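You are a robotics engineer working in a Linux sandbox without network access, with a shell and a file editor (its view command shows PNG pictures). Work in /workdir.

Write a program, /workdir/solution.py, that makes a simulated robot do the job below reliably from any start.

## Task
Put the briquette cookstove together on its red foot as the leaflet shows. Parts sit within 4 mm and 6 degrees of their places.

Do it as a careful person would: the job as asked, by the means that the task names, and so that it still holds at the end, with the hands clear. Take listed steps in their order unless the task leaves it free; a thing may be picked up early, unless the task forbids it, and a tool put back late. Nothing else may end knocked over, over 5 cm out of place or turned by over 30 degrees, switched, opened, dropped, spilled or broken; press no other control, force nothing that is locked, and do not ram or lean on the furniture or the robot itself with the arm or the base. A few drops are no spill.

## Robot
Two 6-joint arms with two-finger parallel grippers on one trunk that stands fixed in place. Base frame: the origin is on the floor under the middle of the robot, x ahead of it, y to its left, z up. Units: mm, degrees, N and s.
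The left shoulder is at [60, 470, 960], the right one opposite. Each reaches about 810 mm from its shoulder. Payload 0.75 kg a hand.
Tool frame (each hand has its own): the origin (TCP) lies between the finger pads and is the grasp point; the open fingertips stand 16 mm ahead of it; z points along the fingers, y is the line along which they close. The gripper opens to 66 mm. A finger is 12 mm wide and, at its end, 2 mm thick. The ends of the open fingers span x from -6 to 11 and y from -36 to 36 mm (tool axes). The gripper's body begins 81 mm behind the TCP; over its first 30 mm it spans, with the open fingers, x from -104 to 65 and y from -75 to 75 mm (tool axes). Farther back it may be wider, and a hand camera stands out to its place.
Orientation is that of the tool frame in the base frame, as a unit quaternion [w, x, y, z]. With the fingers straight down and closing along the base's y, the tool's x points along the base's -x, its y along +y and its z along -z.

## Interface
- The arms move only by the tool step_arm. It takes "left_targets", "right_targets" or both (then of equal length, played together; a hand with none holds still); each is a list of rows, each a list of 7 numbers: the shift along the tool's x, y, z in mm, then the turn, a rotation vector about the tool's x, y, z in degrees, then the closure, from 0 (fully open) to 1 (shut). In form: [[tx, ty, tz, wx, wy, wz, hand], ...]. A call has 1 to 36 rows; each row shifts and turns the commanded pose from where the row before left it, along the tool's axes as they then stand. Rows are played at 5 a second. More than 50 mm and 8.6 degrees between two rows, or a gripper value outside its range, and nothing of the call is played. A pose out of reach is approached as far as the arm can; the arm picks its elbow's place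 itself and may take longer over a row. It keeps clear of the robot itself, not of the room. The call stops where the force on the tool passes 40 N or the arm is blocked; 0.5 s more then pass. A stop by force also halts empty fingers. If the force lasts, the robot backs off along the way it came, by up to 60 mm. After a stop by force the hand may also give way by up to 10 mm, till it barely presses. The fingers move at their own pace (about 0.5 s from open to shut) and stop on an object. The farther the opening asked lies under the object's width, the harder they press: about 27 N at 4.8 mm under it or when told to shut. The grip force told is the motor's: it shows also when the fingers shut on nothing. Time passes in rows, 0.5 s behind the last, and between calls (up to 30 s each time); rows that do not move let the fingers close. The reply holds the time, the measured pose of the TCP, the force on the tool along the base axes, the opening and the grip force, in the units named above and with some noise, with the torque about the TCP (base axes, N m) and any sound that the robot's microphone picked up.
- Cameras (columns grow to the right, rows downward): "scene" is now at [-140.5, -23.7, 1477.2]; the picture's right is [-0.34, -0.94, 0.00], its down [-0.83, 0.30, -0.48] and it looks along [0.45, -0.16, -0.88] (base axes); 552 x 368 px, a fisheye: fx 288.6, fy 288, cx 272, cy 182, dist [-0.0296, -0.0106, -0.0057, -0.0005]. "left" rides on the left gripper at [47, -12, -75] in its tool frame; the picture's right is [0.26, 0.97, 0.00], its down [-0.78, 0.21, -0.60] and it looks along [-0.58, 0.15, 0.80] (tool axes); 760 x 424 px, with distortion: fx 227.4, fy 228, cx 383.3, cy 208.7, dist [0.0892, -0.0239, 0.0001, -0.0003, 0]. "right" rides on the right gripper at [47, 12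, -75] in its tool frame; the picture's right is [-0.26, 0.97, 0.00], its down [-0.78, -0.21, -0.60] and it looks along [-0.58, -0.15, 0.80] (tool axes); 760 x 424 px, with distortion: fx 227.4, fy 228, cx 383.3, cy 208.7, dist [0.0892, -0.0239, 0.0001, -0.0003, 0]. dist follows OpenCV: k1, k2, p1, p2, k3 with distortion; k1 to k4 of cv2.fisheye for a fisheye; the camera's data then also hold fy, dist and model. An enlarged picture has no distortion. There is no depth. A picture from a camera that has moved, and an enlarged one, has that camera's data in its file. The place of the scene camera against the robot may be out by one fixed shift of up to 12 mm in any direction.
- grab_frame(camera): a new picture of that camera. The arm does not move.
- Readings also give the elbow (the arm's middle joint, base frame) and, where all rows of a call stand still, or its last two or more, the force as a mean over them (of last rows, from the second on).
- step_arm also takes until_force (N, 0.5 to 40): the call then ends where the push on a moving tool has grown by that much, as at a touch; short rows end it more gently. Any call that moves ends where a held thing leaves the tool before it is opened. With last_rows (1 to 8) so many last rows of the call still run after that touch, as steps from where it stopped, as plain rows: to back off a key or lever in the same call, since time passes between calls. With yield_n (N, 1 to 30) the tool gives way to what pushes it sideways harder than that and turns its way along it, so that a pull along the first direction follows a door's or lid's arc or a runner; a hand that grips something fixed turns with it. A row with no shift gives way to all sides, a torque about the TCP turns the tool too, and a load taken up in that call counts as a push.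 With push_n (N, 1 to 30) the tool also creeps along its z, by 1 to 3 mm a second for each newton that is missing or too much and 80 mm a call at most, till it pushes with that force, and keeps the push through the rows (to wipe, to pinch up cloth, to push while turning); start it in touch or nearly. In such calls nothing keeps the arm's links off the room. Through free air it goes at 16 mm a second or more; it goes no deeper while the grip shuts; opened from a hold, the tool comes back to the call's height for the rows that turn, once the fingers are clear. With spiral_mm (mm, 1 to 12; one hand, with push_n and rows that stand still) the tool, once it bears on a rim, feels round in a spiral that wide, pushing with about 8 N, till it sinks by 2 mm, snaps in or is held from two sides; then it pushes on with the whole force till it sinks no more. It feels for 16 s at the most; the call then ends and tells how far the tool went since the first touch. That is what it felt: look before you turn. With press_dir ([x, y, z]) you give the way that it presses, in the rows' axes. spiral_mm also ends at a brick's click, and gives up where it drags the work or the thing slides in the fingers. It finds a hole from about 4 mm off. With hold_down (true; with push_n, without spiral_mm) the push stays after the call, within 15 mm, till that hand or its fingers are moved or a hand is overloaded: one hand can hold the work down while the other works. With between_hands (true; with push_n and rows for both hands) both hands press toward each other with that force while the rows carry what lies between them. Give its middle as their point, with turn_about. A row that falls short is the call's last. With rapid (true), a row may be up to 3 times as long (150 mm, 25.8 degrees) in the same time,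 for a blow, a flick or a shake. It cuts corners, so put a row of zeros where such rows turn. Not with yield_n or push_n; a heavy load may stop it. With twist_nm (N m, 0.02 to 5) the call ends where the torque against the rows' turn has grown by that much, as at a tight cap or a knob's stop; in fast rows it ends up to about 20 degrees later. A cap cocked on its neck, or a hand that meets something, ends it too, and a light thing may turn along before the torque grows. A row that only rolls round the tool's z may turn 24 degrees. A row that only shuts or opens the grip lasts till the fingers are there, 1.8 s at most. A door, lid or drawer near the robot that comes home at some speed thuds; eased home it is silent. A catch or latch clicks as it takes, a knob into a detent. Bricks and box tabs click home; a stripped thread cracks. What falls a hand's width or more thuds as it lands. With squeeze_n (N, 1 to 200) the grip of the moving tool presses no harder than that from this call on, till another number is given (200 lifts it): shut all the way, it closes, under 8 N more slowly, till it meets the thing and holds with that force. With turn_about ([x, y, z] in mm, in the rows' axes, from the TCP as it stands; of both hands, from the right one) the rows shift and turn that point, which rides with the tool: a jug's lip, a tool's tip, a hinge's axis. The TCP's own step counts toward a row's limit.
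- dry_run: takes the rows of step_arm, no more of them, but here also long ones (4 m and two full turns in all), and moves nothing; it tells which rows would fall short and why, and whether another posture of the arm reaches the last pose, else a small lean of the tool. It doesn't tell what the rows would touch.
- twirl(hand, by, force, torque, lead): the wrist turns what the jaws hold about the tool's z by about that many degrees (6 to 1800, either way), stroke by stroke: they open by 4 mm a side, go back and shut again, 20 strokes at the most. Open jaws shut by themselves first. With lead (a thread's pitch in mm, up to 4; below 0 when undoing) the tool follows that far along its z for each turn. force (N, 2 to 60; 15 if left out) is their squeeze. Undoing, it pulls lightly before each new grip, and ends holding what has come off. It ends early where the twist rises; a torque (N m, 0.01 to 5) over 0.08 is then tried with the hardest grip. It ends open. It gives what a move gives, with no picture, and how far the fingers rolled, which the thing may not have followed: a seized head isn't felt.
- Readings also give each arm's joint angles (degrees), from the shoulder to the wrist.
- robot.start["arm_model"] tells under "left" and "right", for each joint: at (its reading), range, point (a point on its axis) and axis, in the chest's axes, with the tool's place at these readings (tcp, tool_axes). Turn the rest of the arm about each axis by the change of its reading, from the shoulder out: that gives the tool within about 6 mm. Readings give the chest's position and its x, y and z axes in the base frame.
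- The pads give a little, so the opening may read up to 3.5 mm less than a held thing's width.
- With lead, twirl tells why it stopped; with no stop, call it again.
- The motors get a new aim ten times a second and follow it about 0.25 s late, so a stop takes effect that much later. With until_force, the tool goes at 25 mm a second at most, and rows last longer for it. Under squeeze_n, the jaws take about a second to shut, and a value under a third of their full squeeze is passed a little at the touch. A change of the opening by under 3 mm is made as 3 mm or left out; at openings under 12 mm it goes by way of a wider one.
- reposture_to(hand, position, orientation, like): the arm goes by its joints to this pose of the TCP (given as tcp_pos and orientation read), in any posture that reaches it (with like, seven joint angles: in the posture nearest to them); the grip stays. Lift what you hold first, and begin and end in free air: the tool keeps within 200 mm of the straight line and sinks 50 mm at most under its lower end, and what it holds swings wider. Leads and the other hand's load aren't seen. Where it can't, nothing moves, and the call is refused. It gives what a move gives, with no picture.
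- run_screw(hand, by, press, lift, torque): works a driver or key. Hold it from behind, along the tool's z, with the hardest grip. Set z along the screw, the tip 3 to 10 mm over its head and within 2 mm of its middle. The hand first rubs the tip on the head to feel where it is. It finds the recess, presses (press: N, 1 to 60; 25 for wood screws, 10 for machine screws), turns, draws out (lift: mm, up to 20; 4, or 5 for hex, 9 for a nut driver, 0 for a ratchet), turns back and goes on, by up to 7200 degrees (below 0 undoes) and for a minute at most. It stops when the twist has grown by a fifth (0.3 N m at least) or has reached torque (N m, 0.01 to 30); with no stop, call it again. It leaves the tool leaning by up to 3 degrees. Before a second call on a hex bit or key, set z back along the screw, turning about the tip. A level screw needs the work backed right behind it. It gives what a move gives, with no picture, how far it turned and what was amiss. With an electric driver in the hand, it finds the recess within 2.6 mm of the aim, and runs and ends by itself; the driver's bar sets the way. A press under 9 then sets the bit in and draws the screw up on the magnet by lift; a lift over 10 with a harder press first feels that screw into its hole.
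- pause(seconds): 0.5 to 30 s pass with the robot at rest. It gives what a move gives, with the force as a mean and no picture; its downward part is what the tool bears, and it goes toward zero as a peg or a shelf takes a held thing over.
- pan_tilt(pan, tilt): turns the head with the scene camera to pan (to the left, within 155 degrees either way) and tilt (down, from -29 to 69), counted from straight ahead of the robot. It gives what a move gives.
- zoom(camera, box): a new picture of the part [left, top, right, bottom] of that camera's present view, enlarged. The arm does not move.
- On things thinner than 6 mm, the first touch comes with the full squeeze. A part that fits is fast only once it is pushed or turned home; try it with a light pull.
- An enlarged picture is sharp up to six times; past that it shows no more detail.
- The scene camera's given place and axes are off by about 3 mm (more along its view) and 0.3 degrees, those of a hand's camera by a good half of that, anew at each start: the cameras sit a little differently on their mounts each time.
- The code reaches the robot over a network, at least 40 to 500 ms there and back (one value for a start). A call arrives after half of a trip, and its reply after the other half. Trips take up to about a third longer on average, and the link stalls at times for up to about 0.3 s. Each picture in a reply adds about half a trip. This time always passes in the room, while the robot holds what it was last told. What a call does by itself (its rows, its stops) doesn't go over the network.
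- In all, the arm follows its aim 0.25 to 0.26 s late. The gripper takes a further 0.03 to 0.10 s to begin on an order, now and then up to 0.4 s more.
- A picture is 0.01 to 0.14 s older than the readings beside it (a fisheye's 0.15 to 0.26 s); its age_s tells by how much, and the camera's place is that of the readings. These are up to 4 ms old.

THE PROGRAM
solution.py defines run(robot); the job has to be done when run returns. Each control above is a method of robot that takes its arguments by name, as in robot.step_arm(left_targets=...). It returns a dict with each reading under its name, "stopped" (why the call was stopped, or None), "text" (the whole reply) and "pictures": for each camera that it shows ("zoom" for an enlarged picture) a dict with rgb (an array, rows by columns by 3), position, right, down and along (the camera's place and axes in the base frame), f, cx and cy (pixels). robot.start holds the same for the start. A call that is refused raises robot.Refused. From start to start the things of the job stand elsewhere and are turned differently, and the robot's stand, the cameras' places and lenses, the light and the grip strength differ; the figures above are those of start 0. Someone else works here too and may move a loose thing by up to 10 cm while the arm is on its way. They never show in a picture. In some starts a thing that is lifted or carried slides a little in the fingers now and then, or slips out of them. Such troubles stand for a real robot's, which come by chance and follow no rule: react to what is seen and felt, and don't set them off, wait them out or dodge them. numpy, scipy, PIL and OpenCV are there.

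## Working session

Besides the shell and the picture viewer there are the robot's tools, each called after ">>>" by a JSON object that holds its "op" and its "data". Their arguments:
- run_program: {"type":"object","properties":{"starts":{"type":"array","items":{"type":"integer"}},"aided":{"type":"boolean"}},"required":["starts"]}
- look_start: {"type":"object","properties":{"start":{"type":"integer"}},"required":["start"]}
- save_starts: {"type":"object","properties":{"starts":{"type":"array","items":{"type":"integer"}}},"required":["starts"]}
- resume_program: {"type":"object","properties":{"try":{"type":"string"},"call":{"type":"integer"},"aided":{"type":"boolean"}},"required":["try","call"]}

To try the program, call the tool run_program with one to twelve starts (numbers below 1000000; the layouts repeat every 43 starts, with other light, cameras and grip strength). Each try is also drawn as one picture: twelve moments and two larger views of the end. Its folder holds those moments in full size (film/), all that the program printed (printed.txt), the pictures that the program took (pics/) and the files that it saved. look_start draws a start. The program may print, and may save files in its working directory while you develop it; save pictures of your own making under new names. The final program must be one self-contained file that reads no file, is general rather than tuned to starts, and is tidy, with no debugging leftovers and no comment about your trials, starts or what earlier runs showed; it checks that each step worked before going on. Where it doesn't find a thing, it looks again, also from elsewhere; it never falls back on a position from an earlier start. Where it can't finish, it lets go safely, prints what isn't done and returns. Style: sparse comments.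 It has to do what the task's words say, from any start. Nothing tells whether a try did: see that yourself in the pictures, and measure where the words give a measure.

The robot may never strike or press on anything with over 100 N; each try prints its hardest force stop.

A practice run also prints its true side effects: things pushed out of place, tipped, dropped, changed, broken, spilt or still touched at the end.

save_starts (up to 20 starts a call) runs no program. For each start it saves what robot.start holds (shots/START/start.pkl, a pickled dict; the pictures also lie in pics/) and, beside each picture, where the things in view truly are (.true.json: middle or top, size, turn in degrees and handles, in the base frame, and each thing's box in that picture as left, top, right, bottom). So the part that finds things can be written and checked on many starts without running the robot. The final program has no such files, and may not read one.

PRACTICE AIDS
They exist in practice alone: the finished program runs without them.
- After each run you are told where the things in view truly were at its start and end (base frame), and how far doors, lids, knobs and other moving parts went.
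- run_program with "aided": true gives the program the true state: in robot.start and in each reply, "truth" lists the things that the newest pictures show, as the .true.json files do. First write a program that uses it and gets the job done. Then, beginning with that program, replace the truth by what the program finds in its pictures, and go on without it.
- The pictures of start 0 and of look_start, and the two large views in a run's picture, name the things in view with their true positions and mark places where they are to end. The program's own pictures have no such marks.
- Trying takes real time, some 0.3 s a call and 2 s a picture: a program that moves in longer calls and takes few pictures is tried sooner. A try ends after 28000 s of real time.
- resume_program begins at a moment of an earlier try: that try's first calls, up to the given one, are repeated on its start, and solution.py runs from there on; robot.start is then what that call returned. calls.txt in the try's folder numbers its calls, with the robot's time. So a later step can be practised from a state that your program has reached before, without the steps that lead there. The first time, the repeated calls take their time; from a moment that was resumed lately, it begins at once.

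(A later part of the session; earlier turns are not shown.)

```bash
cd /workdir && sed -n 251,460p src/f_bench.py; cat src/d_table.py
```

```text
        if not places or self.carrier():
            return self.scene
        arm = min(self.arms, key=lambda a: norm(a.shoulder - places[0]))
        camera = self.watch(arm, around(places[0], 40), self.other(arm).bodies(), self.map.eye)
        self.take_bearings(camera)
        return camera

    def face_table(self):
        self.robot.pan_tilt(pan=0, tilt=48)
        self.robot.pause(seconds=0.5)
        pic = self.lenses['scene'] = self.robot.grab_frame(camera='scene')['pictures']['scene']
        self.scene = self.belief.add(Node('scene', camera_pose(pic)), (6, 6, 6, 0.3, 0.3, 0.3))
        self.fixtures.append(TableMap(View(pic, self.scene), self.solids()).find_leaflet())

    def lose(self, thing):
        self.parts = self.apart_from(thing)
        self.missing.append(thing)

    def give_up_place(self, thing):
        self.dead_ends.append(middle_of(thing))
        self.lose(thing)

    def seek(self, table, views, cameras):
        """Takes the best guess for each missing thing. A place where a closer look did not find it counts less."""
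        for thing in sorted(self.missing, key=lambda t: t.name in LAYS):
            group = [thing] + [p for parts in self.stock.values() for p in parts
                               if p is not thing and p.rides_on(thing) and p not in self.missing]
            state, best = self.belief.state(), (0.62 if thing.name in LAYS else 0.55, None)
            guesses = self.guess_places(group, cameras), self.guess_spots(group, table, views, cameras), self.guess_falls(thing, table, cameras)
            for fit, handicap in chain(*guesses):
                handicap += 0.15 * sum(norm(middle_of(thing) - place) < 15 for place in self.dead_ends)
                share = fit.confirms(thing) * self.is_plausible(thing) * fit.rating(thing) - handicap
                note('find', thing.name, middle_of(thing), lean_of(thing.world()), share, handicap, fit.support(thing)[1], fit.firmness(thing))
                best = max(best, (share, fit.undo()), key=lambda b: b[0])
                self.belief.restore(state)
                if share > 0.85:
                    break
            if best[1]:
                best[1].adopt()
                self.parts += group
                self.missing.remove(thing)

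    def guess_places(self, group, cameras):
        """A part that got away may stand in a free place nearby, or lean in its mouth."""
        part, solids = group[0], self.solids() + group
        supports = {self.rack_of(part.name), self.things[SEATS[part.name][0]]} & set(self.parts) if part.parent else ()
        for support in supports:
            for offset in self.vacant(part.name, support):
                if norm((apply(support.world(), offset[:3, 3]) - middle_of(part))[:2]) < 60:
                    views = [self.snap(camera, self.extent([ghost(part, support.world() @ offset)], 35)) for camera in cameras]
                    for rise, spread, handicap in ((0, (1, 1, 1, 1.5, 1.5, 3), -0.05), (9, (1.5, 1.5, 4, 12, 12, 5), 0.05)):
                        self.belief.reset(part, shifted(offset, UP * rise), support, spread)
                        yield Fit(self.belief, views, self.parts + group, solids).search().refine(), handicap

    def rough_guess(self, views, group):
        fit = Fit(self.belief, views, group, self.solids() + group).search(1200).refine((5, 2.5, 1.5))
        (share, count), T = fit.support(), group[0].T
        fit.undo()
        return share * min(count / 60, 1), T

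    def close_fit(self, views, group):
        thing, solids, period = group[0], self.solids() + group, BLOTS[group[0].name][2]
        Fit(self.belief, views, group, solids).search(1200).refine((4, 2))
        if period == 120:
            thing.T = self.best_twist(views, [thing], solids, range(-60, 60, 3))
        if len(group) > 1:
            thing.T = self.best_twist(views, group, solids, range(0, 360, period or 360))
        return Fit(self.belief, views, group, solids).refine()

    def guess_spots(self, group, table, views, cameras):
        """Where the thing may stand or lie flat on the bare table."""
        thing, guesses, state = group[0], [], self.belief.state()
        (radius, height, period), last = BLOTS[thing.name], thing.world()[:2, 3]
        spots = table.spots(thing.shape.material, radius, height, self.solids(), self.map.edge)
        for spot in sorted(spots, key=lambda s: norm(s - last) > 40):
            if all(norm(other.T[:2, 3] - spot) > 40 for other in self.loose()):
                view = min(views, key=lambda v: norm(v.project(np.r_[spot, TABLE]) - v.size / 2))
                for yaw in range(0, period or 1, 30):
                    self.set_loose(thing, on_table(thing, *spot, yaw), 22, 10 if period else 0)
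                    guesses.append(self.rough_guess([view], group))
                if max(share for share, _ in guesses) > 0.75:
                    break
        self.belief.restore(state)
        for _, T in sorted(guesses, key=lambda g: -g[0])[:3]:
            self.set_loose(thing, T, 5, 3 if period else 0)
            yield self.close_fit([self.snap(camera, self.extent(group, 15)) for camera in cameras], group), 0

    def guess_falls(self, part, table, cameras):
        """A part that has been lifted may have fallen so that it stands, lies or leans on other things."""
        def put(T, shift, turn):
            self.belief.reset(part, T, None)
            self.belief.loosen(part, (shift, shift, shift, turn, turn, turn * (KINDS[part.name].period > 15)), T @ pose(p=part.shape.centre))

        if part not in self.lifted:
            return
        for point in table.glimpses(part.shape.material, BLOTS[part.name][0], self.solids(), self.map.edge, middle_of(part)[:2]):
            views, guesses = [self.snap(camera, around(point, part.shape.radius + 40)) for camera in cameras], []
            for R in stances(part):
                T = pose(R, point - R @ part.shape.centre)
                while clearance([ghost(part, T)], self.parts) < -2:
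                    T = shifted(T, 3 * unit(table.eye - point))
                put(T, 10, 12)
                guesses.append(self.rough_guess(views, [part]))
            for _, T in sorted(guesses, key=lambda g: -g[0])[:2]:
                put(T, 4, 6)
                yield self.close_fit(views, [part]), 0.05

    def is_plausible(self, thing):
        """Whether it is on the table, rests on something there, and reaches into nothing."""
        (x, y, _), give = middle_of(thing), 6 if thing.name in LAYS else 12
        gap = clearance([thing], self.parts + self.fixtures)
        return bool(thing.parent) or (x > self.map.edge - 10 and abs(y) < 720 and abs(gap) < give)

    def best_twist(self, views, bodies, solids, yaws):
        """The first body's pose, turned about its axis to where the views show the most edges, inner ones too."""
        body, T, scores = bodies[0], bodies[0].T, []
        for yaw in yaws:
            body.T = T @ flat(0, 0, 0, yaw)
            scores.append(np.concatenate([[0], *(t.detail() for t in traces_of(views, bodies, solids))]).mean())
        body.T = T
        return T @ flat(0, 0, 0, yaws[np.argmax(scores)])

    # ------------------------------------------------------------ travelling

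    def obstacles(self, arm):
        return self.apart_from(arm.hand) + self.fixtures + self.other(arm).bodies()

    def room(self, arm, q, obstacles, table=True):
        hand = Node('hand', arm.model(q))
        load = [Node(p.name, p.T, hand, p.shape) for p in self.group(arm.hand)]
        return clearance(arm.bodies_at(q, hand, max(arm.opening, arm.asked)) + load, obstacles, table)

    def raised(self, arm, T, height):
        """Joints for T lifted to that height, drawn in and stood upright as far as the reach needs."""
        T = shifted(T, UP * max(height - T[2, 3], 0))
        inward = unit((arm.shoulder - T[:3, 3]) * (1, 1, 0))
        for pull in range(0, 300, 15):
            for upright in (0, 10, 20):
                q = arm.joints_for(shifted(T @ pose(rot_y(upright)), pull * inward))
                if q is not None:
                    return q
        return arm.q

    def route(self, arm, T):
        """The lowest way to T that keeps well clear of everything, and by how much it falls short of that."""
        goal, obstacles = arm.reach(T), self.obstacles(arm)
        wanted = (30 if arm.held else 18) + (1.5 * norm(self.belief.spread(arm.hand, self.scene)[:3]) if self.scene else 0)
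        ends = [(arm.model(q)[:3, 3], self.room(arm, q, obstacles)) for q in (arm.q, goal)]
        far, ways = norm(arm.miss(T)[:2]) > 120, []
        lowest = max(min(arm.hand.T[2, 3], T[2, 3]), TABLE + 145 * (far and not arm.held))
        for height in lowest + np.array([0, 30, 60, 90, 120, 160, 200, 250, 300]):
            way, shortfall = [arm.q, self.raised(arm, arm.hand.T, height), self.raised(arm, T, height), goal], 0
            if far:
                way.insert(2, self.raised(arm, arm.model((way[1] + way[2]) / 2), height))
            for a, b in zip(way, way[1:]):
                for q in np.linspace(a, b, int(np.abs(b - a).max() / 2.5) + 2)[1:]:
                    p = arm.model(q)[:3, 3]
                    needed = min(wanted, *(gap + 0.2 * norm((p - end)[:2]) - 2 for end, gap in ends))
                    shortfall = max(shortfall, needed - self.room(arm, q, obstacles))
            ways.append((shortfall, way))
            if shortfall <= 0:
                break
        return min(ways, key=lambda w: w[0])

    def travel(self, arm, T, first=True):
        """Goes to T, after sending the other arm away if it is in the way."""
        goal, other = arm.reach(T), self.other(arm)
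        if first and self.room(arm, goal, other.bodies()) < min(15, self.room(arm, goal, [])):
            self.park(other, False)
        shortfall, way = self.route(arm, T)
        if first and shortfall > 4:
            self.park(other, False)
            shortfall, way = self.route(arm, T)
        if shortfall > 10:
            raise Trouble('there is no clear way for the %s hand' % arm.name)
        arm.play([b for a, b in zip(way, way[1:]) if np.abs(b - a).max() > 0.3] or [goal], 16 if arm.held else 30)
        arm.free_lag = arm.lag

    def park(self, arm, first=True):
        T = tool((280, 590 * arm.side, 1030), 28 * arm.side, 0)
        if norm(arm.miss(T)) > 30 and not arm.held:
            self.travel(arm, T, first)

    def watch(self, arm, target, ghosts, eye):
        """Posts the idle hand where its camera sees the target points past the ghosts, from another side than eye."""
        middle = target.mean(0)
        solids = self.apart_from(self.other(arm).hand) + self.fixtures + ghosts
        posts = []
        for turn, distance, elevation, sight in product(range(-60, 61, 15), (220, 270, 330), (20, 30, 42), (42, 54)):
            heading = bearing(middle - arm.shoulder) + turn
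            camera = middle + distance * polar(-np.cos(np.radians(elevation)), heading, np.sin(np.radians(elevation)))
            T = tool(camera, heading, 90 - elevation - sight) @ pose(p=-arm.mount[:3, 3])
            cost = 0.5 * arm.strain(T) + distance / 200 + elevation / 40 + 1.5 * (unit(camera - middle) @ unit(eye - middle)) ** 2
            posts.append((cost + 0.5 * min(norm(arm.miss(T)) / 60, 1), T, camera))
        best = (np.inf, None)
        for cost, T, camera in sorted(posts, key=lambda p: p[0]):
            if cost >= best[0]:
                break
            cost += 4 * (hidden(target, camera, solids) + hidden(target, eye, arm.bodies(T, OPEN)))
            if cost < best[0] and clearance(arm.bodies(T, OPEN), solids) > 28 and self.route(arm, T)[0] < 5:
                best = (cost, T)
        if best[1] is None:
            self.park(arm, False)
            return self.scene
        if norm(unscrew(inv(arm.hand.T) @ best[1]) * (1, 1, 1, 5, 5, 5)) > 25:
            self.travel(arm, best[1], False)
        if arm.asked < OPEN:
            arm.fingers(OPEN)
        return arm.camera


# ---------------------------------------------------------------- finding things on the table

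class TableMap:
    """A picture laid flat on the table, as differences from the bare table's colour."""
    CELL = 4.0

    def __init__(self, view, solids):
        self.view, self.eye = view, view.camera.world()[:3, 3]
        self.xy = np.stack(np.meshgrid(np.arange(160, 860, self.CELL), np.arange(-760, 760, self.CELL), indexing='ij'), -1)
        x, y = self.xy.transpose(2, 0, 1)
        tint, seen = self.layer(0, solids)
        middle = seen & (x > 380) & (x < 720) & (np.abs(y) < 560)
        terms = np.stack([(x / 500) ** i * (y / 500) ** j for i in range(3) for j in range(3 - i)], -1)
        self.bare = np.median(tint[middle], 0)
        for limit in (0.25, 0.15, 0.1):
            clean = middle & (norm(tint - self.bare) < limit)
            self.bare = terms @ np.linalg.lstsq(terms[clean], tint[clean], rcond=None)[0]
        self.clear = norm(tint - self.bare) < 0.25
        self.edge = x[(self.clear[:, np.abs(y[0]) < 450].mean(1) > 0.5).argmax(), 0] + 8

    def is_bare(self, spot, radius):
        return self.clear[norm(self.xy - spot) < radius].mean() > 0.9

    def find_leaflet(self):
        """It stands at the back of the table, and the arms have to keep off it."""
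        belief, view = Belief(), View(self.view.pic, Node('scene', self.view.camera.world()))
        leaflet = belief.add(Node('leaflet', flat(self.edge + 445, 0, TABLE), None, make_leaflet()), (30, 100, 0, 0, 0, 8))
        Fit(belief, [view], [leaflet], [leaflet]).search().refine((12, 6, 3))
        return Node('leaflet', leaflet.T, None, leaflet.shape)

    def layer(self, height, solids):
        """The colours at that height over the table, and where no known solid is in the line of sight."""
        P = np.dstack([self.xy, np.full(self.xy.shape[:2], TABLE + height)])
        uv, free = self.view.project(P), np.isinf(first_hit(solids, self.eye, unit(P - self.eye).reshape(-1, 3), 3.0)[0])
        return self.view.sample(uv), self.view.inside(uv) & free.reshape(P.shape[:2])

    def peaks(self, score, radius, count):
        for _ in range(count):
            cell = np.unravel_index(score.argmax(), score.shape)
            score[norm(self.xy - self.xy[cell]) < max(radius, 30)] = -np.inf
            yield cell

    def spots(self, material, radius, height, solids, edge):
        """The likeliest places on the bare table of a thing of that colour and size."""
        tint, seen = self.layer(height, solids)
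        change = ((tint - self.bare) * (seen & (self.xy[..., 0] > edge))[..., None]).astype(np.float32)
        differs = np.minimum(norm(change) / 0.3, 1)
        n = int(radius / self.CELL) + 6
        r = np.hypot(*np.mgrid[-n:n + 1, -n:n + 1]) * self.CELL
        disc, around = r <= radius, (r > radius + 8) & (r < radius + 22)
        colour = cv2.filter2D(change, -1, disc / disc.sum())
        score = cv2.filter2D(differs, -1, disc / disc.sum() - 0.6 * around / around.sum())
        wanted = TINT[material] * CHANNELS
        score -= 0.3 * norm(colour - wanted) / norm(wanted).clip(0.7)
        return [self.xy[cell] for cell in self.peaks(score, radius, 8)]

    def glimpses(self, material, radius, solids, edge, near):
        """Points of the table or the solids whose colour tends to that material's, the nearer the likelier."""
        P = np.dstack([self.xy, np.full(self.xy.shape[:2], TABLE)])
        rays, (tint, seen) = unit(P - self.eye), self.layer(0, [])
        depth, ground = (a.reshape(seen.shape) for a in first_hit(solids, self.eye, rays.reshape(-1, 3), 1.0)[:2])
        points, score = self.eye + rays * np.minimum(depth, norm(P - self.eye))[..., None], np.zeros(seen.shape)
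        for under in set(ground[seen]) - {ROBOT}:
            cells = seen & (ground == under) & (points[..., 0] > edge)
            cells &= cv2.erode(np.uint8(ground == under), None) > 0
            if cells.any():
                change = (tint - self.bare)[cells]
                own = np.median(change, 0)
                change, way = (change - own) * (0.3, 1, 1), unit((TINT[material] * CHANNELS - own) * (0.3, 1, 1))
                score[cells] = np.clip(change @ way / 0.2, 0, 1) * (unit(change) @ way) ** 2
        score = cv2.GaussianBlur(score, (0, 0), 0.6 * radius / self.CELL) * np.exp(-norm(points[..., :2] - near) / 100)
        return [points[cell] for cell in self.peaks(score, radius, 5)]
```

```bash
cd /workdir && cat src/e_arm.py; cat src/a_geom.py
```

```text
# ---------------------------------------------------------------- the arms

class Trouble(Exception):
    """A step that did not work out."""


class Unseen(Trouble):
    """A thing is not where it was believed to be."""


UPPER, FORE, WRIST, BEND = 305.9, 300.0, 199.8, 11.23
LOWEST, HIGHEST = np.array([-170, -100, 24, -165, 14, -168]), np.array([170, 68, 170, 165, 120, 168])
PLAY = np.array([0.13, 1.2, 0.24, 0.1, 0.08, 0.1])
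OFFSETS = np.array([1.3, 0.5, 0.5, 3.5, 2.5, 2, 7, 5, 2])
OPEN = 66.0


def tool(p, heading, tilt):
    """Fingers down, closing level, and leant by tilt so that they point towards the heading."""
    return pose(rot_z(heading) @ rot_y(180 - tilt), p)


class Arm:
    """One arm. Its joint offsets and the shift of its base are learnt from what its camera sees."""

    def __init__(self, robot, belief, side):
        start = robot.start
        self.robot, self.belief, self.side, self.name = robot, belief, side, 'left' if side > 0 else 'right'
        self.shoulder = np.add(start['chest position'], (60, 470 * side, 0))
        self.error = np.zeros(9)
        belief.add(self, self.error)
        self.commanded = self.pose_in(start)
        self.q = self.inverse(self.commanded)
        self.hand = belief.add(Node('hand', self.commanded), (0.6, 0.6, 0.6, 0.2, 0.2, 0.2))
        self.distrust()
        self.mount = inv(self.commanded) @ camera_pose(start['pictures'][self.name])
        self.camera = belief.add(Node(self.name, self.mount, self.hand), (1.4, 1.4, 2.2, 0.25, 0.25, 0.25))
        self.shapes = make_finger(1), make_finger(-1), make_palm(side), make_link(FORE, 38), make_link(UPPER, 38)
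        self.lag, self.heading = np.array([0, -0.7, 0.2, 0, -0.2, 0]), np.zeros(6)
        self.free_lag = self.lag
        self.opening = self.asked = start[self.name + '_opening']
        self.held = self.grip = self.taken = None
        self.setbacks = 0

    def nudge(self, d):
        self.error = self.error + d

    def distrust(self):
        """Allows for as much error in the joints and the base as an arm has before anything is learnt."""
        root = np.zeros((len(self.belief.cov), 9))
        root[self.at], root[self.hand.at] = np.diag(OFFSETS), self.sensitivity(self.q) * OFFSETS
        self.belief.cov += root @ root.T

    def pose_in(self, reply):
        w, x, y, z = reply[self.name + '_orientation']
        return pose(Rotation.from_quat([x, y, z, w]).as_matrix(), reply[self.name + '_tcp_pos'])

    def frames(self, q):
        upper = pose(rot_z(q[0]) @ rot_y(q[1] + BEND), self.shoulder)
        fore = pose(rot_z(q[0]) @ rot_y(q[1] + q[2]), apply(upper, UPPER * UP))
        R = fore[:3, :3] @ rot_z(q[3]) @ rot_y(q[4]) @ rot_z(q[5])
        return pose(R, apply(fore, FORE * UP) + WRIST * R[:, 2]), fore, upper

    def inverse(self, T):
        d = T[:3, 3] - WRIST * T[:3, 2] - self.shoulder
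        span = np.clip(norm(d), 20, UPPER + FORE - 0.01)
        rise = np.degrees(np.arctan2(norm(d[:2]), d[2]))
        upper = rise - np.degrees(np.arccos((UPPER ** 2 + span ** 2 - FORE ** 2) / (2 * UPPER * span)))
        fore = rise + np.degrees(np.arccos((FORE ** 2 + span ** 2 - UPPER ** 2) / (2 * FORE * span)))
        M = (rot_z(bearing(d)) @ rot_y(fore)).T @ T[:3, :3]
        return np.array([bearing(d), upper - BEND, fore - upper + BEND, bearing(M[:, 2]), lean_of(M), bearing((-M[2, 0], M[2, 1]))])

    def model(self, q):
        return shifted(self.frames(q + self.error[:6])[0], self.error[6:])

    def sensitivity(self, q):
        back = inv(self.model(q))
        turns = [unscrew(back @ self.model(q + 0.1 * e)) * 10 for e in np.eye(6)]
        return np.c_[np.transpose(turns), np.vstack([back[:3, :3], np.zeros((3, 3))])]

    def joints_for(self, T):
        """The joint readings at which the hand is truly at T, or None."""
        residual = inv(self.model(self.q)) @ self.hand.T
        q = self.inverse(shifted(T @ inv(residual), -self.error[6:])) - self.error[:6]
        return q if ((q > LOWEST) & (q < HIGHEST)).all() else None

    def strain(self, T):
        """How awkward the posture for T is: little when easy, infinite when out of reach."""
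        q = self.joints_for(T)
        if q is None:
            return np.inf
        over = np.maximum([(52 - q[2]) / 14, (38 - q[4]) / 12, (abs(q[3]) - 50) / 40, (abs(q[5]) - 110) / 30, (q[2] - 150) / 10], 0)
        return (over ** 2).sum() + (q[5] / 200) ** 2

    def bodies(self, T=None, opening=None):
        """The arm's own solids, as it is or as it would be at T."""
        q = self.q if T is None else self.reach(T)
        return self.bodies_at(q, self.hand if T is None else Node('hand', T), self.opening if opening is None else opening)

    def bodies_at(self, q, hand, opening):
        _, fore, upper = self.frames(q)
        frames = flat(0, opening / 2, 0), flat(0, -opening / 2, 0), np.eye(4), fore, upper
        return [Node(self.name, *body) for body in zip(frames, (hand, hand, hand, None, None), self.shapes)]

    def follow(self, reading):
        """Carries the hand's estimated pose over to a new reading."""
        q = self.inverse(reading)
        old, new = self.model(self.q), self.model(q)
        step = unscrew(inv(old) @ new)
        way = norm(step[:3]) + 3 * norm(step[3:])
        kept = np.exp(-way / 200)
        G = kept * self.belief.twist(self.hand, self.hand.T)
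        G[:, self.at] = self.sensitivity(q) - kept * self.sensitivity(self.q)
        self.belief.replace(self.hand, G)
        self.belief.loosen(self.hand, np.repeat([0.8, 0.25], 3) * np.sqrt(1 - kept ** 2 + 0.03 * min(way, 2)))
        self.hand.T, self.q = new @ screw(kept * unscrew(inv(old) @ self.hand.T)), q

    def take(self, reply):
        self.follow(self.pose_in(reply))
        self.opening = reply[self.name + '_opening']
        self.force = np.array(reply[self.name + '_wrist_force'])

    def send(self, rows):
        closure = max(1 - self.asked / OPEN, 0.0)
        for i in range(0, len(rows), 36):
            batch = [[*map(float, row), closure] for row in rows[i:i + 36]]
            reply = self.robot.step_arm(**{self.name + '_targets': batch})
            self.take(reply)
            if reply['stopped']:
                self.commanded = self.pose_in(reply)
                raise Trouble('the %s arm was %s' % (self.name, reply['stopped']))
            if 'out of reach' in reply['text']:
                self.fall_short()

    def fall_short(self):
        """The robot has cut the command down to what the arm can do."""
        self.commanded = self.frames(self.q + self.lag + PLAY * self.heading)[0]
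        raise Trouble('the %s arm fell short' % self.name)

    def rows_to(self, T):
        step = unscrew(inv(self.commanded) @ T)
        n = int(max(norm(step[:3]) / 48, norm(step[3:]) / 8.4)) + 1
        self.commanded = T
        return [np.r_[rotvec(np.radians(step[3:]) * i / n).T @ step[:3], step[3:]] / n for i in range(n)]

    def play(self, way, pace=30.0):
        """Moves through the joint readings of way, pace mm a row, leading each joint by its play and its learnt lag."""
        rows, q = [], self.q
        for goal in way:
            length = norm(self.model(goal)[:3, 3] - self.model(q)[:3, 3])
            n = int(max(length, 7 * np.abs(goal - q).max()) / pace) + 1
            self.heading = np.clip(self.heading + (goal - q) / 0.06, -1, 1)
            for point in np.linspace(q, goal, n + 1)[1:]:
                rows += self.rows_to(self.frames(point + self.lag + PLAY * self.heading)[0])
            q = goal
        self.send(rows + [np.zeros(6)])
        if np.abs(q - self.q).max() > 8:
            self.fall_short()
        self.lag = self.lag + 0.7 * np.clip(q - self.q, -1.5, 1.5)

    def reach(self, T):
        q = self.joints_for(T)
        if q is None:
            raise Trouble('a place is out of the %s arm\'s reach' % self.name)
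        return q

    def straight(self, T, pace=12.0):
        start = self.hand.T
        step = unscrew(inv(start) @ T)
        n = int(norm(step[:3]) / 15) + 1
        self.play([self.reach(start @ screw(step * (i + 1) / n)) for i in range(n)], pace)

    def lift(self, height):
        """Goes straight up, and on till the sag under a load is made good."""
        goal = shifted(self.hand.T, UP * height)
        for _ in range(3):
            self.straight(goal)
            if self.miss(goal)[2] > -7:
                break
        self.free_lag = self.lag

    def ease(self, T, point=(0, 0, 0)):
        """A short step that brings a point of the hand to its place, sparing the shoulder a reversal through its play."""
        goal = self.reach(T)
        back = self.q[1] - goal[1]
        if 0 < back < 0.6:
            J = adjoint(inv(pose(T[:3, :3].T, point))) @ self.sensitivity(goal)[:, :6] * np.c_[[3, 3, 0.5, 1.5, 1.5, 1.5]]
            goal = goal + back * np.insert(np.linalg.lstsq(np.delete(J, 1, 1), -J[:, 1], rcond=None)[0], 1, 1)
        self.play([goal], 8.0)

    def miss(self, T, point=(0, 0, 0)):
        return apply(self.hand.T, point) - apply(T, point)

    def descend(self, T, tolerance, point=(0, 0, 0), stride=12.0):
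        """Comes down to T in ever shorter steps, then corrects until the point is within tolerance."""
        for _ in range(int(self.miss(T, point)[2] / stride) + 5):
            height = self.miss(T, point)[2]
            self.ease(shifted(T, UP * (max(height - stride, height / 3) if height > 6 else 0)), point)
            if norm(self.miss(T, point) * (1, 1, 0.5)) < tolerance:
                return
            if self.force[2] > 18 and self.miss(T, point)[2] > max(height - 1, 3):
                raise Trouble('the %s hand has come down on something' % self.name)

    def wiggle(self, radius):
        """Leads the hand once round a small level circle."""
        start = self.commanded
        way = [shifted(start, polar(radius, a)) for a in range(0, 361, 45)] + [start, start]
        self.send([row for T in way for row in self.rows_to(T)])

    def relax(self):
        """Takes off whatever push the hand bears on things with."""
        self.heading, self.lag = np.zeros(6), self.free_lag
        self.play([self.q])
        self.lag = self.free_lag

    def fingers(self, opening):
        self.asked = opening
        self.send([np.zeros(6)] * 3)

    def is_gripping(self):
        return max(self.grip.width - 4.5, 1.0) < self.opening < self.grip.width + 4

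    def is_empty(self):
        return self.opening < 0.8

    def overlap(self):
        """The share of the pads' span that is still on the held part."""
        slid = apply(inv(self.held.T), TIP)[2] - apply(inv(self.taken), TIP)[2]
        return 1 - slid / (self.grip.top - self.grip.low)
"""Assembles the ring briquette cookstove: all parts are located by fitting their edges in the cameras' pictures."""
from collections import Counter, namedtuple
from contextlib import suppress
from itertools import chain, product

import cv2
import numpy as np
from scipy.linalg import eigh
from scipy.spatial import ConvexHull
from scipy.spatial.transform import Rotation

TABLE = 740.0
UP = np.array([0.0, 0.0, 1.0])


# ---------------------------------------------------------------- geometry

def rotvec(v):
    return cv2.Rodrigues(np.asarray(v, float).reshape(3, 1))[0]


def turn_of(R):
    return Rotation.from_matrix(R).as_rotvec()


def rot_z(deg):
    c, s = np.cos(np.radians(deg)), np.sin(np.radians(deg))
    return np.array([[c, -s, 0], [s, c, 0], [0, 0, 1.0]])


def rot_y(deg):
    c, s = np.cos(np.radians(deg)), np.sin(np.radians(deg))
    return np.array([[c, 0, s], [0, 1.0, 0], [-s, 0, c]])


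def pose(R=None, p=(0, 0, 0)):
    T = np.eye(4)
    T[:3, 3] = p
    if R is not None:
        T[:3, :3] = R
    return T


def flat(x, y, z, yaw=0.0):
    return pose(rot_z(yaw), (x, y, z))


def inv(T):
    return pose(T[:3, :3].T, -T[:3, :3].T @ T[:3, 3])


def screw(d):
    return pose(rotvec(np.radians(d[3:])), d[:3])


def unscrew(T):
    return np.r_[T[:3, 3], np.degrees(turn_of(T[:3, :3]))]


def adjoint(T):
    R = T[:3, :3]
    return np.block([[R, np.radians(np.cross(T[:3, 3], R.T).T)], [np.zeros((3, 3)), R]])


def apply(T, P):
    return np.asarray(P, float) @ T[:3, :3].T + T[:3, 3]


def shifted(T, d):
    return pose(T[:3, :3], T[:3, 3] + d)


def yaw_of(T):
    return np.degrees(np.arctan2(T[1, 0] - T[0, 1], T[0, 0] + T[1, 1]))


def lean_of(T):
    return np.degrees(np.arccos(np.clip(T[2, 2], -1, 1)))


def bearing(d):
    return np.degrees(np.arctan2(d[1], d[0]))


def polar(r, deg, z=0.0):
    return np.array([r * np.cos(np.radians(deg)), r * np.sin(np.radians(deg)), z])


def wrap(deg, period=360.0):
    return (deg + period / 2) % period - period / 2


def unit(v):
    return v / (np.linalg.norm(v, axis=-1, keepdims=True) + 1e-12)


def norm(v):
    return np.linalg.norm(v, axis=-1)
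```

```bash
cd /workdir && sed -n 283,305p src/g_job.py; cat src/c_vision.py
```

```text
    def free_spots(self, part, avoid=()):
        """Poses on the bare table within easy reach of the nearest arm, from the best."""
        shoulder = min((arm.shoulder for arm in self.arms), key=lambda s: norm(s - part.world()[:3, 3]))
        others, spots, easy = self.apart_from(part), [], 400 if part.name in LAYS else 520
        for x, y in product(np.arange(self.map.edge + 75, 720, 30), range(-630, 631, 30)):
            out = (x, y) - shoulder[:2]
            T = on_table(part, x, y, bearing(out))
            if 300 < norm(out) < 640 and self.map.is_bare((x, y), part.shape.radius):
                gap = min(clearance([ghost(part, T)], others, False), clearance([ghost(part, T)], avoid, False) - 30)
                if gap > 15:
                    spots.append((max(norm(out) - easy, 0) / 50 - gap / 20 + norm(T[:3, 3] - part.world()[:3, 3]) / 300, T))
        return [T for _, T in sorted(spots, key=lambda s: s[0])]

    def put_down(self, arm, spots=()):
        """Puts the held part on one of these spots, in its rack, or wherever there is room."""
        part, rack = arm.held, self.rack_of(arm.held.name)
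        if rack in self.parts and not spots and self.place(arm, rack, self.vacant(part.name, rack)) is not None:
            return
        for spot in [*spots, *self.free_spots(part)]:
            turn = self.turn_held(arm, shifted(spot, UP * 6), 24)[1]
            if turn is not None:
                break


# ---------------------------------------------------------------- pictures and pose fitting

class Node:
    """A frame that rides on its parent, with or without a shape."""

    def __init__(self, name, T=np.eye(4), parent=None, shape=None):
        self.name, self.T, self.parent, self.shape = name, T.copy(), parent, shape
        self.at = None

    def world(self):
        return self.parent.world() @ self.T if self.parent else self.T

    def rides_on(self, other):
        return self is other or (self.parent is not None and self.parent.rides_on(other))

    def nudge(self, d):
        self.T = self.T @ screw(d)


class Belief:
    """The joint covariance of all that is estimated. A frame counts six: mm and degrees about its own axes."""

    def __init__(self):
        self.cov, self.items = np.zeros((0, 0)), []

    def add(self, item, spread):
        item.at = slice(len(self.cov), len(self.cov) + len(spread))
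        self.cov = np.pad(self.cov, (0, len(spread)))
        self.items.append(item)
        self.loosen(item, spread)
        return item

    def loosen(self, item, spread, frame=None):
        root = np.diag(spread) if frame is None else adjoint(inv(item.world()) @ frame) * spread
        self.cov[item.at, item.at] += root @ root.T

    def stir(self, node, shift, turn):
        """Allows for a slide and a turn on the level."""
        self.loosen(node, (shift, shift, 0, 0, 0, turn), pose(p=apply(node.world(), node.shape.centre)))

    def reset(self, node, T, parent, spread=(0,) * 6):
        node.T, node.parent = T.copy(), parent
        self.cov[node.at] = self.cov[:, node.at] = 0
        self.loosen(node, spread)

    def twist(self, node, frame):
        """How the node moves with each estimated quantity, told in the given frame."""
        G = np.zeros((6, len(self.cov)))
        while node:
            if node.at:
                G[:, node.at] += adjoint(inv(frame) @ node.world())
            node = node.parent
        return G

    def between(self, node, other, frame=None):
        frame = node.world() if frame is None else frame
        return self.twist(node, frame) - self.twist(other, frame)

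    def spread(self, node, other):
        G = self.between(node, other)
        return np.sqrt(np.maximum(np.diag(G @ self.cov @ G.T), 0))

    def replace(self, node, G):
        self.cov[node.at] = G @ self.cov
        self.cov[:, node.at] = self.cov @ G.T

    def attach(self, node, parent):
        self.replace(node, self.between(node, parent))
        node.T, node.parent = inv(parent.world()) @ node.world() if parent else node.world(), parent

    def state(self):
        return self.cov.copy(), [dict(vars(item)) for item in self.items]

    def restore(self, state):
        self.cov = state[0].copy()
        for item, values in zip(self.items, state[1]):
            vars(item).update(values)

    def nudge(self, x):
        for item in self.items:
            item.nudge(x[item.at])


def camera_pose(pic):
    u, _, v = np.linalg.svd(np.c_[pic['right'], pic['down'], pic['along']])
    return pose(u @ v, pic['position'])


class View:
    """A picture and the frame of the camera that took it."""

    def __init__(self, pic, camera):
        self.pic, self.camera, self.f = pic, camera, pic['f']
        self.size = np.array(pic['rgb'].shape[1::-1])
        c = np.log(cv2.GaussianBlur(pic['rgb'].astype(np.float32), (0, 0), 0.7) + 14)
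        self.tint = np.dstack([c.mean(2), c[..., 0] - c[..., 1], c[..., 1] - c[..., 2]]) * np.float32(CHANNELS)
        self.blurs = {}

    def blurred(self, blur):
        """The colours, and the way that the edges run (as doubled angles), both spread by so many pixels."""
        if blur not in self.blurs:
            g = cv2.Sobel(self.tint, -1, 1, 0) / 4 + 1j * cv2.Sobel(self.tint, -1, 0, 1) / 4
            size = norm(g) + 1e-6
            ways = (g * g).sum(2) * np.tanh(size / 0.15) / size ** 2
            self.blurs[blur] = [cv2.GaussianBlur(image, (0, 0), 0.7 * blur) for image in (self.tint, np.dstack([ways.real, ways.imag]))]
        return self.blurs[blur]

    def pixels(self, X):
        pic = self.pic
        z = np.maximum(X[..., 2], 1e-3)
        a, b = X[..., 0] / z, X[..., 1] / z
        if pic.get('model') == 'fisheye':
            r = np.hypot(a, b) + 1e-9
            t = np.arctan(r)
            g = t * np.polyval([*pic['dist'][::-1], 1], t * t) / r
            a, b = a * g, b * g
        elif 'dist' in pic:
            k1, k2, p1, p2, k3 = pic['dist']
            r2 = np.minimum(a * a + b * b, 3.6)
            g = 1 + k1 * r2 + k2 * r2 ** 2 + k3 * r2 ** 3
            a, b = a * g + 2 * p1 * a * b + p2 * (r2 + 2 * a * a), b * g + p1 * (r2 + 2 * b * b) + 2 * p2 * a * b
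        return np.stack([pic['cx'] + self.f * a, pic['cy'] + pic.get('fy', self.f) * b], -1)

    def project(self, P):
        return self.pixels(apply(inv(self.camera.world()), P))

    def inside(self, uv, border=3):
        return ((uv > border) & (uv < self.size - 1 - border)).all(-1)

    def sample(self, uv, image=None):
        uv = uv.astype(np.float32)
        return cv2.remap(self.tint if image is None else image, uv[..., 0], uv[..., 1], cv2.INTER_LINEAR,
                         borderMode=cv2.BORDER_REPLICATE)


def first_hit(bodies, eye, rays, swell):
    best, what, who = np.full(len(rays), np.inf), np.zeros(len(rays), int), np.full(len(rays), None)
    for body in bodies:
        T = inv(body.world())
        o, d = apply(T, eye), rays @ T[:3, :3].T
        to = body.shape.centre - o
        near = np.flatnonzero(to @ to - np.maximum(d @ to, 0) ** 2 < (body.shape.radius + body.shape.margin + 1) ** 2)
        if len(near):
            t, material = body.shape.cast(o, d[near], swell)
            nearer = t < best[near]
            best[near[nearer]], what[near[nearer]], who[near[nearer]] = t[nearer], material[nearer], body
    return best, what, who


class Trace:
    """The edge points of one body that a view should show, with the change of colour expected across each."""

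    def __init__(self, view, body, others, count=260):
        self.view, self.body = view, body
        W, C, shape = body.world(), view.camera.world(), body.shape
        eye = C[:3, 3]
        self.scale = view.f / max(apply(inv(C), apply(W, shape.centre))[2], 0.5 * norm(apply(W, shape.centre) - eye))
        P, D = shape.edges(apply(inv(W), eye), max(3.0 / self.scale, shape.radius * 12 / count))
        X, along = apply(W, P), D @ W[:3, :3].T
        rays, depth = unit(X - eye), norm(X - eye)
        across = np.cross(rays, along)
        keep = view.inside(view.project(X)) & (rays @ C[:3, 2] > 0.4) & (norm(across) > 0.25)
        P, D, X, rays, depth, across = (a[keep] for a in (P, D, X, rays, depth, unit(across)))
        keep = first_hit(others, eye, rays, -0.35)[0] > depth - 0.5
        P, D, X, rays, depth, across = (a[keep] for a in (P, D, X, rays, depth, across))
        step = across * max(0.9, 1.2 / self.scale)
        sides = [first_hit(others, eye, unit(X + s * step - eye), 0.0) for s in (1, -1)]
        keep = np.all([(t > depth - np.where(who == body, 24, 7)) & (m != ROBOT) for t, m, who in sides], 0)
        ma, mb = sides[0][1], sides[1][1]
        self.P, self.D, self.across = P[keep], D[keep], (across @ W[:3, :3])[keep]
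        ma, mb = ma[keep], mb[keep]
        change = (TINT[ma] - TINT[mb]) * CHANNELS
        shaded = (np.minimum(ma, mb) == BARE) & (norm(self.P[:, :2]) < shape.bore + 0.5)
        self.signed = (norm(change) > 0.3) & ((ma != STEEL) & (mb != STEEL) | (norm(change) > 0.9)) & ~shaded
        self.change = unit(change)
        self.outline = (ma != mb) | (shape.material == STEEL)
        # Beside the table, and in the shadow under a rim, the background may be as dark as the part.
        ground = eye + rays[keep] * (TABLE - eye[2]) / np.minimum(rays[keep, 2:], -1e-3)
        shadow = shape.distance(apply(inv(W), ground + 10 * UP)) < -0.5
        murky = (ma + mb == BARE + BLACK) & ((ground[:, 0] < 390) | (np.abs(ground[:, 1]) > 750) | shadow)
        self.owed = np.where(murky, 0.3, 1.0)
        self.place()

    def place(self):
        T = inv(self.view.camera.world()) @ self.body.world()
        self.X = apply(T, self.P)
        self.uv = self.view.pixels(self.X)
        self.t = unit(self.view.pixels(apply(T, self.P + 0.2 * self.D)) - self.uv)
        n = self.t[:, ::-1] * (1, -1)
        side = self.view.pixels(apply(T, self.P + 0.2 * self.across)) - self.uv
        self.n = n * np.where((n * side).sum(1) < 0, -1, 1)[:, None]

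    def jacobian(self):
        """How each point moves in the picture as the body shifts and turns."""
        R = self.view.camera.world()[:3, :3].T @ self.body.world()[:3, :3]
        slope = np.stack([self.view.pixels(self.X + 0.1 * e) - self.uv for e in R.T], 2) * 10
        return np.concatenate([slope, np.radians(np.cross(self.P[:, None], slope))], 2)

    def agreement(self, uv, blur):
        """For each of several placings of the points, how much of an edge the blurred picture has there."""
        tint, ways = self.view.blurred(blur)
        d, (x, y) = self.n[:, None] * 1.2 * blur, self.n.T
        signed = np.einsum('nkc,nc->nk', self.view.sample(uv + d, tint) - self.view.sample(uv - d, tint), self.change) / 0.3
        either = np.einsum('nkc,cn->nk', self.view.sample(uv, ways), [x * x - y * y, 2 * x * y]) * (0.5 + 0.6 * blur)
        return np.where(self.outline, 1.0, 0.4) @ np.tanh(np.where(self.signed[:, None], signed, either))

    def match(self, reach):
        """Finds the picture's edge along each normal, within reach pixels."""
        self.place()
        n = int(np.ceil(reach)) + 2
        s = np.arange(-n, n + 1.0)
        uv = self.uv[:, None] + s[:, None] * self.n[:, None]
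        profile = sum(self.view.sample(uv + k * self.t[:, None]) for k in (-1.5, 0, 1.5)) / 3
        g = profile[:, 2:] - profile[:, :-2]
        r = np.where(self.signed[:, None], np.einsum('nkc,nc->nk', g, self.change), norm(g))
        a, b, c, s = r[:, :-2], r[:, 1:-1], r[:, 2:], s[2:-2]
        worth = np.where((b >= a) & (b > c), np.sqrt(np.clip(b, 0, 0.6)), 0) * np.exp(-0.7 * (s / reach) ** 2)
        k = worth.argmax(1)
        i = np.arange(len(k))
        a, b, c = a[i, k], b[i, k], c[i, k]
        self.offset = s[k] + np.clip((a - c) / (2 * np.minimum(a - 2 * b + c, -1e-6)), -0.5, 0.5)
        self.strength = np.clip((b - 0.03) / 0.12, 0, 1) * (worth[i, k] > 0)
        self.found = self.uv + self.offset[:, None] * self.n

    def detail(self):
        """For each point, how clear an edge lies right on it."""
        close = max(1.5, 0.6 * self.scale)
        self.match(close)
        return self.strength * (np.abs(self.offset) < close)

    def confirmed(self, tolerance):
        """Which of the points have an edge close by."""
        close = max(1.2, tolerance * self.scale)
        self.match(close)
        return (np.abs(self.offset) < close) & (self.strength > 0.15)

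    def leverage(self):
        """How far each point moves across its edge as the body shifts and turns."""
        return np.einsum('nik,ni->nk', self.jacobian(), self.n)


def traces_of(views, bodies, others, count=260):
    traces = []
    for view in views:
        C = view.camera.world()
        for body in bodies:
            X = apply(inv(C) @ body.world(), body.shape.centre)
            slack = view.f * body.shape.radius / max(X[2], 1)
            if X[2] > 10 and view.inside(view.pixels(X), -slack):
                traces.append(Trace(view, body, others, count))
    return [t for t in traces if len(t.P) >= 4]


GOOD = 0.85
DICE = np.random.default_rng(0)


class Fit:
    """Moves what is believed, as far as its covariance allows, until the bodies' edges lie on those in the views."""

    def __init__(self, belief, views, bodies, others):
        self.belief, self.views, self.bodies, self.others = belief, views, bodies, others
        size, axes = np.linalg.eigh(belief.cov)
        self.root = axes[:, size > 1e-8] * np.sqrt(size[size > 1e-8])
        self.before = belief.state()
        self.x = np.zeros(self.root.shape[1])
        self.H = np.eye(len(self.x))
        self.traces, self.rivals, self.merit = [], [], 1.0

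    def undo(self):
        self.after = self.belief.state()
        self.belief.restore(self.before)
        return self

    def adopt(self):
        """Takes the fit over; the poorer it is, the more of the former doubt stays."""
        kept = np.clip((GOOD - self.merit) / 0.25, 0, 1) ** 2
        self.belief.restore(self.after)
        self.belief.cov = kept * self.before[0] + (1 - kept) * self.root @ np.linalg.solve(self.H, self.root.T)
        return self

    def move(self, dx):
        self.x = self.x + dx
        self.belief.nudge(self.root @ dx)
        return self

    def trace(self, count):
        self.traces = traces_of(self.views, self.bodies, self.others, count)
        for t in self.traces:
            t.G = self.belief.between(t.body, t.view.camera) @ self.root

    def step(self, reach):
        H, g = np.eye(len(self.x)), -self.x
        for t in self.traces:
            t.place()
            r = ((t.found - t.uv) * t.n).sum(1)
            gate = max(0.7 + reach / 3, 0.7 * reach * t.scale)
            noise = np.hypot(0.5, 0.25 * t.scale) * np.sqrt(1 + len(r) / 40)
            w = t.strength * np.where(t.outline, 1, 0.5) / (1 + (r / gate) ** 2) ** 2 / noise ** 2
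            J = t.leverage()
            known = J.T @ (J * w[:, None])
            damp = t.G.T @ np.linalg.inv(np.eye(6) + known * 0.12 ** 2)
            H, g = H + damp @ known @ t.G, g + damp @ J.T @ (w * r)
        self.H = H
        self.move(np.linalg.solve(H, g))

    def search(self, tries=2500, within=np.inf):
        """A search from blurred to sharp over what is believed possible, or within so many mm. Notes the runners-up."""
        self.trace(90)
        if not self.traces:
            return self
        Js = [t.jacobian() @ t.G for t in self.traces]
        count = sum(len(J) for J in Js)
        size, axes = np.linalg.eigh(sum(np.einsum('nik,nil->kl', J, J) / t.scale ** 2 for t, J in zip(self.traces, Js)) / count)
        axes = (axes / np.sqrt(1 + size / within ** 2))[:, size > min(0.1, 0.1 * size.max())]
        Js = [J @ axes for J in Js]
        swing = {v: np.sqrt(np.concatenate([(J ** 2).sum((1, 2)) for t, J in zip(self.traces, Js) if t.view is v]).mean())
                 for v in {t.view for t in self.traces}}
        x = DICE.normal(size=(tries, axes.shape[1])) * 1.3
        x[0] = 0
        for level in (0.16, 0.11, 0.075, 0.05, 0.03):
            score, H = 0, np.eye(x.shape[1])
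            for t, J in zip(self.traces, Js):
                blur = max(1, round(level * swing[t.view]))
                score = score + t.agreement((t.uv[..., None] + J @ x.T).transpose(0, 2, 1), blur) / count
                H += np.einsum('nik,nil->kl', J, J) * 3 / (count * blur ** 2)
            x, best = x[np.argsort(0.003 * ((self.x + x @ axes.T) ** 2).sum(1) - score)], []
            while len(x) and len(best) < tries // 60:
                best.append(x[0])
                x = x[((x - x[0]) @ H * (x - x[0])).sum(1) > 3]
            x = np.repeat(best, 24, 0)
            x = np.vstack([best, x + DICE.multivariate_normal(0 * x[0], np.linalg.inv(H), len(x))])
        self.rivals = [self.x + axes @ x for x in best[1:4]]
        return self.move(axes @ best[0])

    def refine(self, reaches=(4, 2.5, 1.5, 1)):
        """Reaches are in mm at the body."""
        for reach in reaches:
            self.trace(260)
            for _ in range(2):
                for t in self.traces:
                    t.match(max(1.6 + reach / 2, reach * t.scale))
                self.step(reach)
                self.step(reach)
        return self

    def support(self, body=None, tolerance=0.9, view=None):
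        """The share of the outline that the pictures confirm, and the number of points behind it."""
        good = count = 0
        for t in self.traces:
            if body in (None, t.body) and view in (None, t.view):
                seen = t.confirmed(tolerance)
                good, count = good + (seen & t.outline).sum(), count + np.maximum(seen, t.owed)[t.outline].sum()
        return good / max(count, 1), count

    def firmness(self, body):
        """The same share for that motion of the body which the pictures rule out the least."""
        sure = told = np.diag(np.repeat([1, np.radians(body.shape.radius) ** 2], 3))
        for t in self.traces:
            if t.body is body:
                good = t.confirmed(0.9)
                J = t.leverage() * (np.where(t.outline, 1, 0.5) * np.maximum(good, t.owed) ** 0.5)[:, None] / t.scale
                sure, told = sure + J[good].T @ J[good], told + J.T @ J
        return eigh(sure, told)[0][0]

    def rating(self, body):
        return self.support(body)[0] - 0.8 * max(0.6 - self.firmness(body), 0)

    def judge(self, focus):
        """Rates the fit by how well the bodies in focus are seen, and sets it aside."""
        shares = {body: [self.support(body, view=view) for view in self.views] for body in focus}
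        self.missed = [body for body in focus if not self.confirms(body) or any(s < 0.3 and n > 40 for s, n in shares[body])]
        self.merit = (min(map(self.rating, focus)) + self.support()[0]) / 2 - 0.2 * bool(self.missed)
        return self.undo()

    def confirms(self, body):
        share, count = self.support(body)
        return share > 0.55 and count >= 10

    def refutes(self, body, tolerance=0.9):
        share, count = self.support(body, tolerance)
        return share < 0.45 and count >= 20


def better(fit, rival, margin=0.03):
    return rival if rival.merit > fit.merit + margin else fit
```

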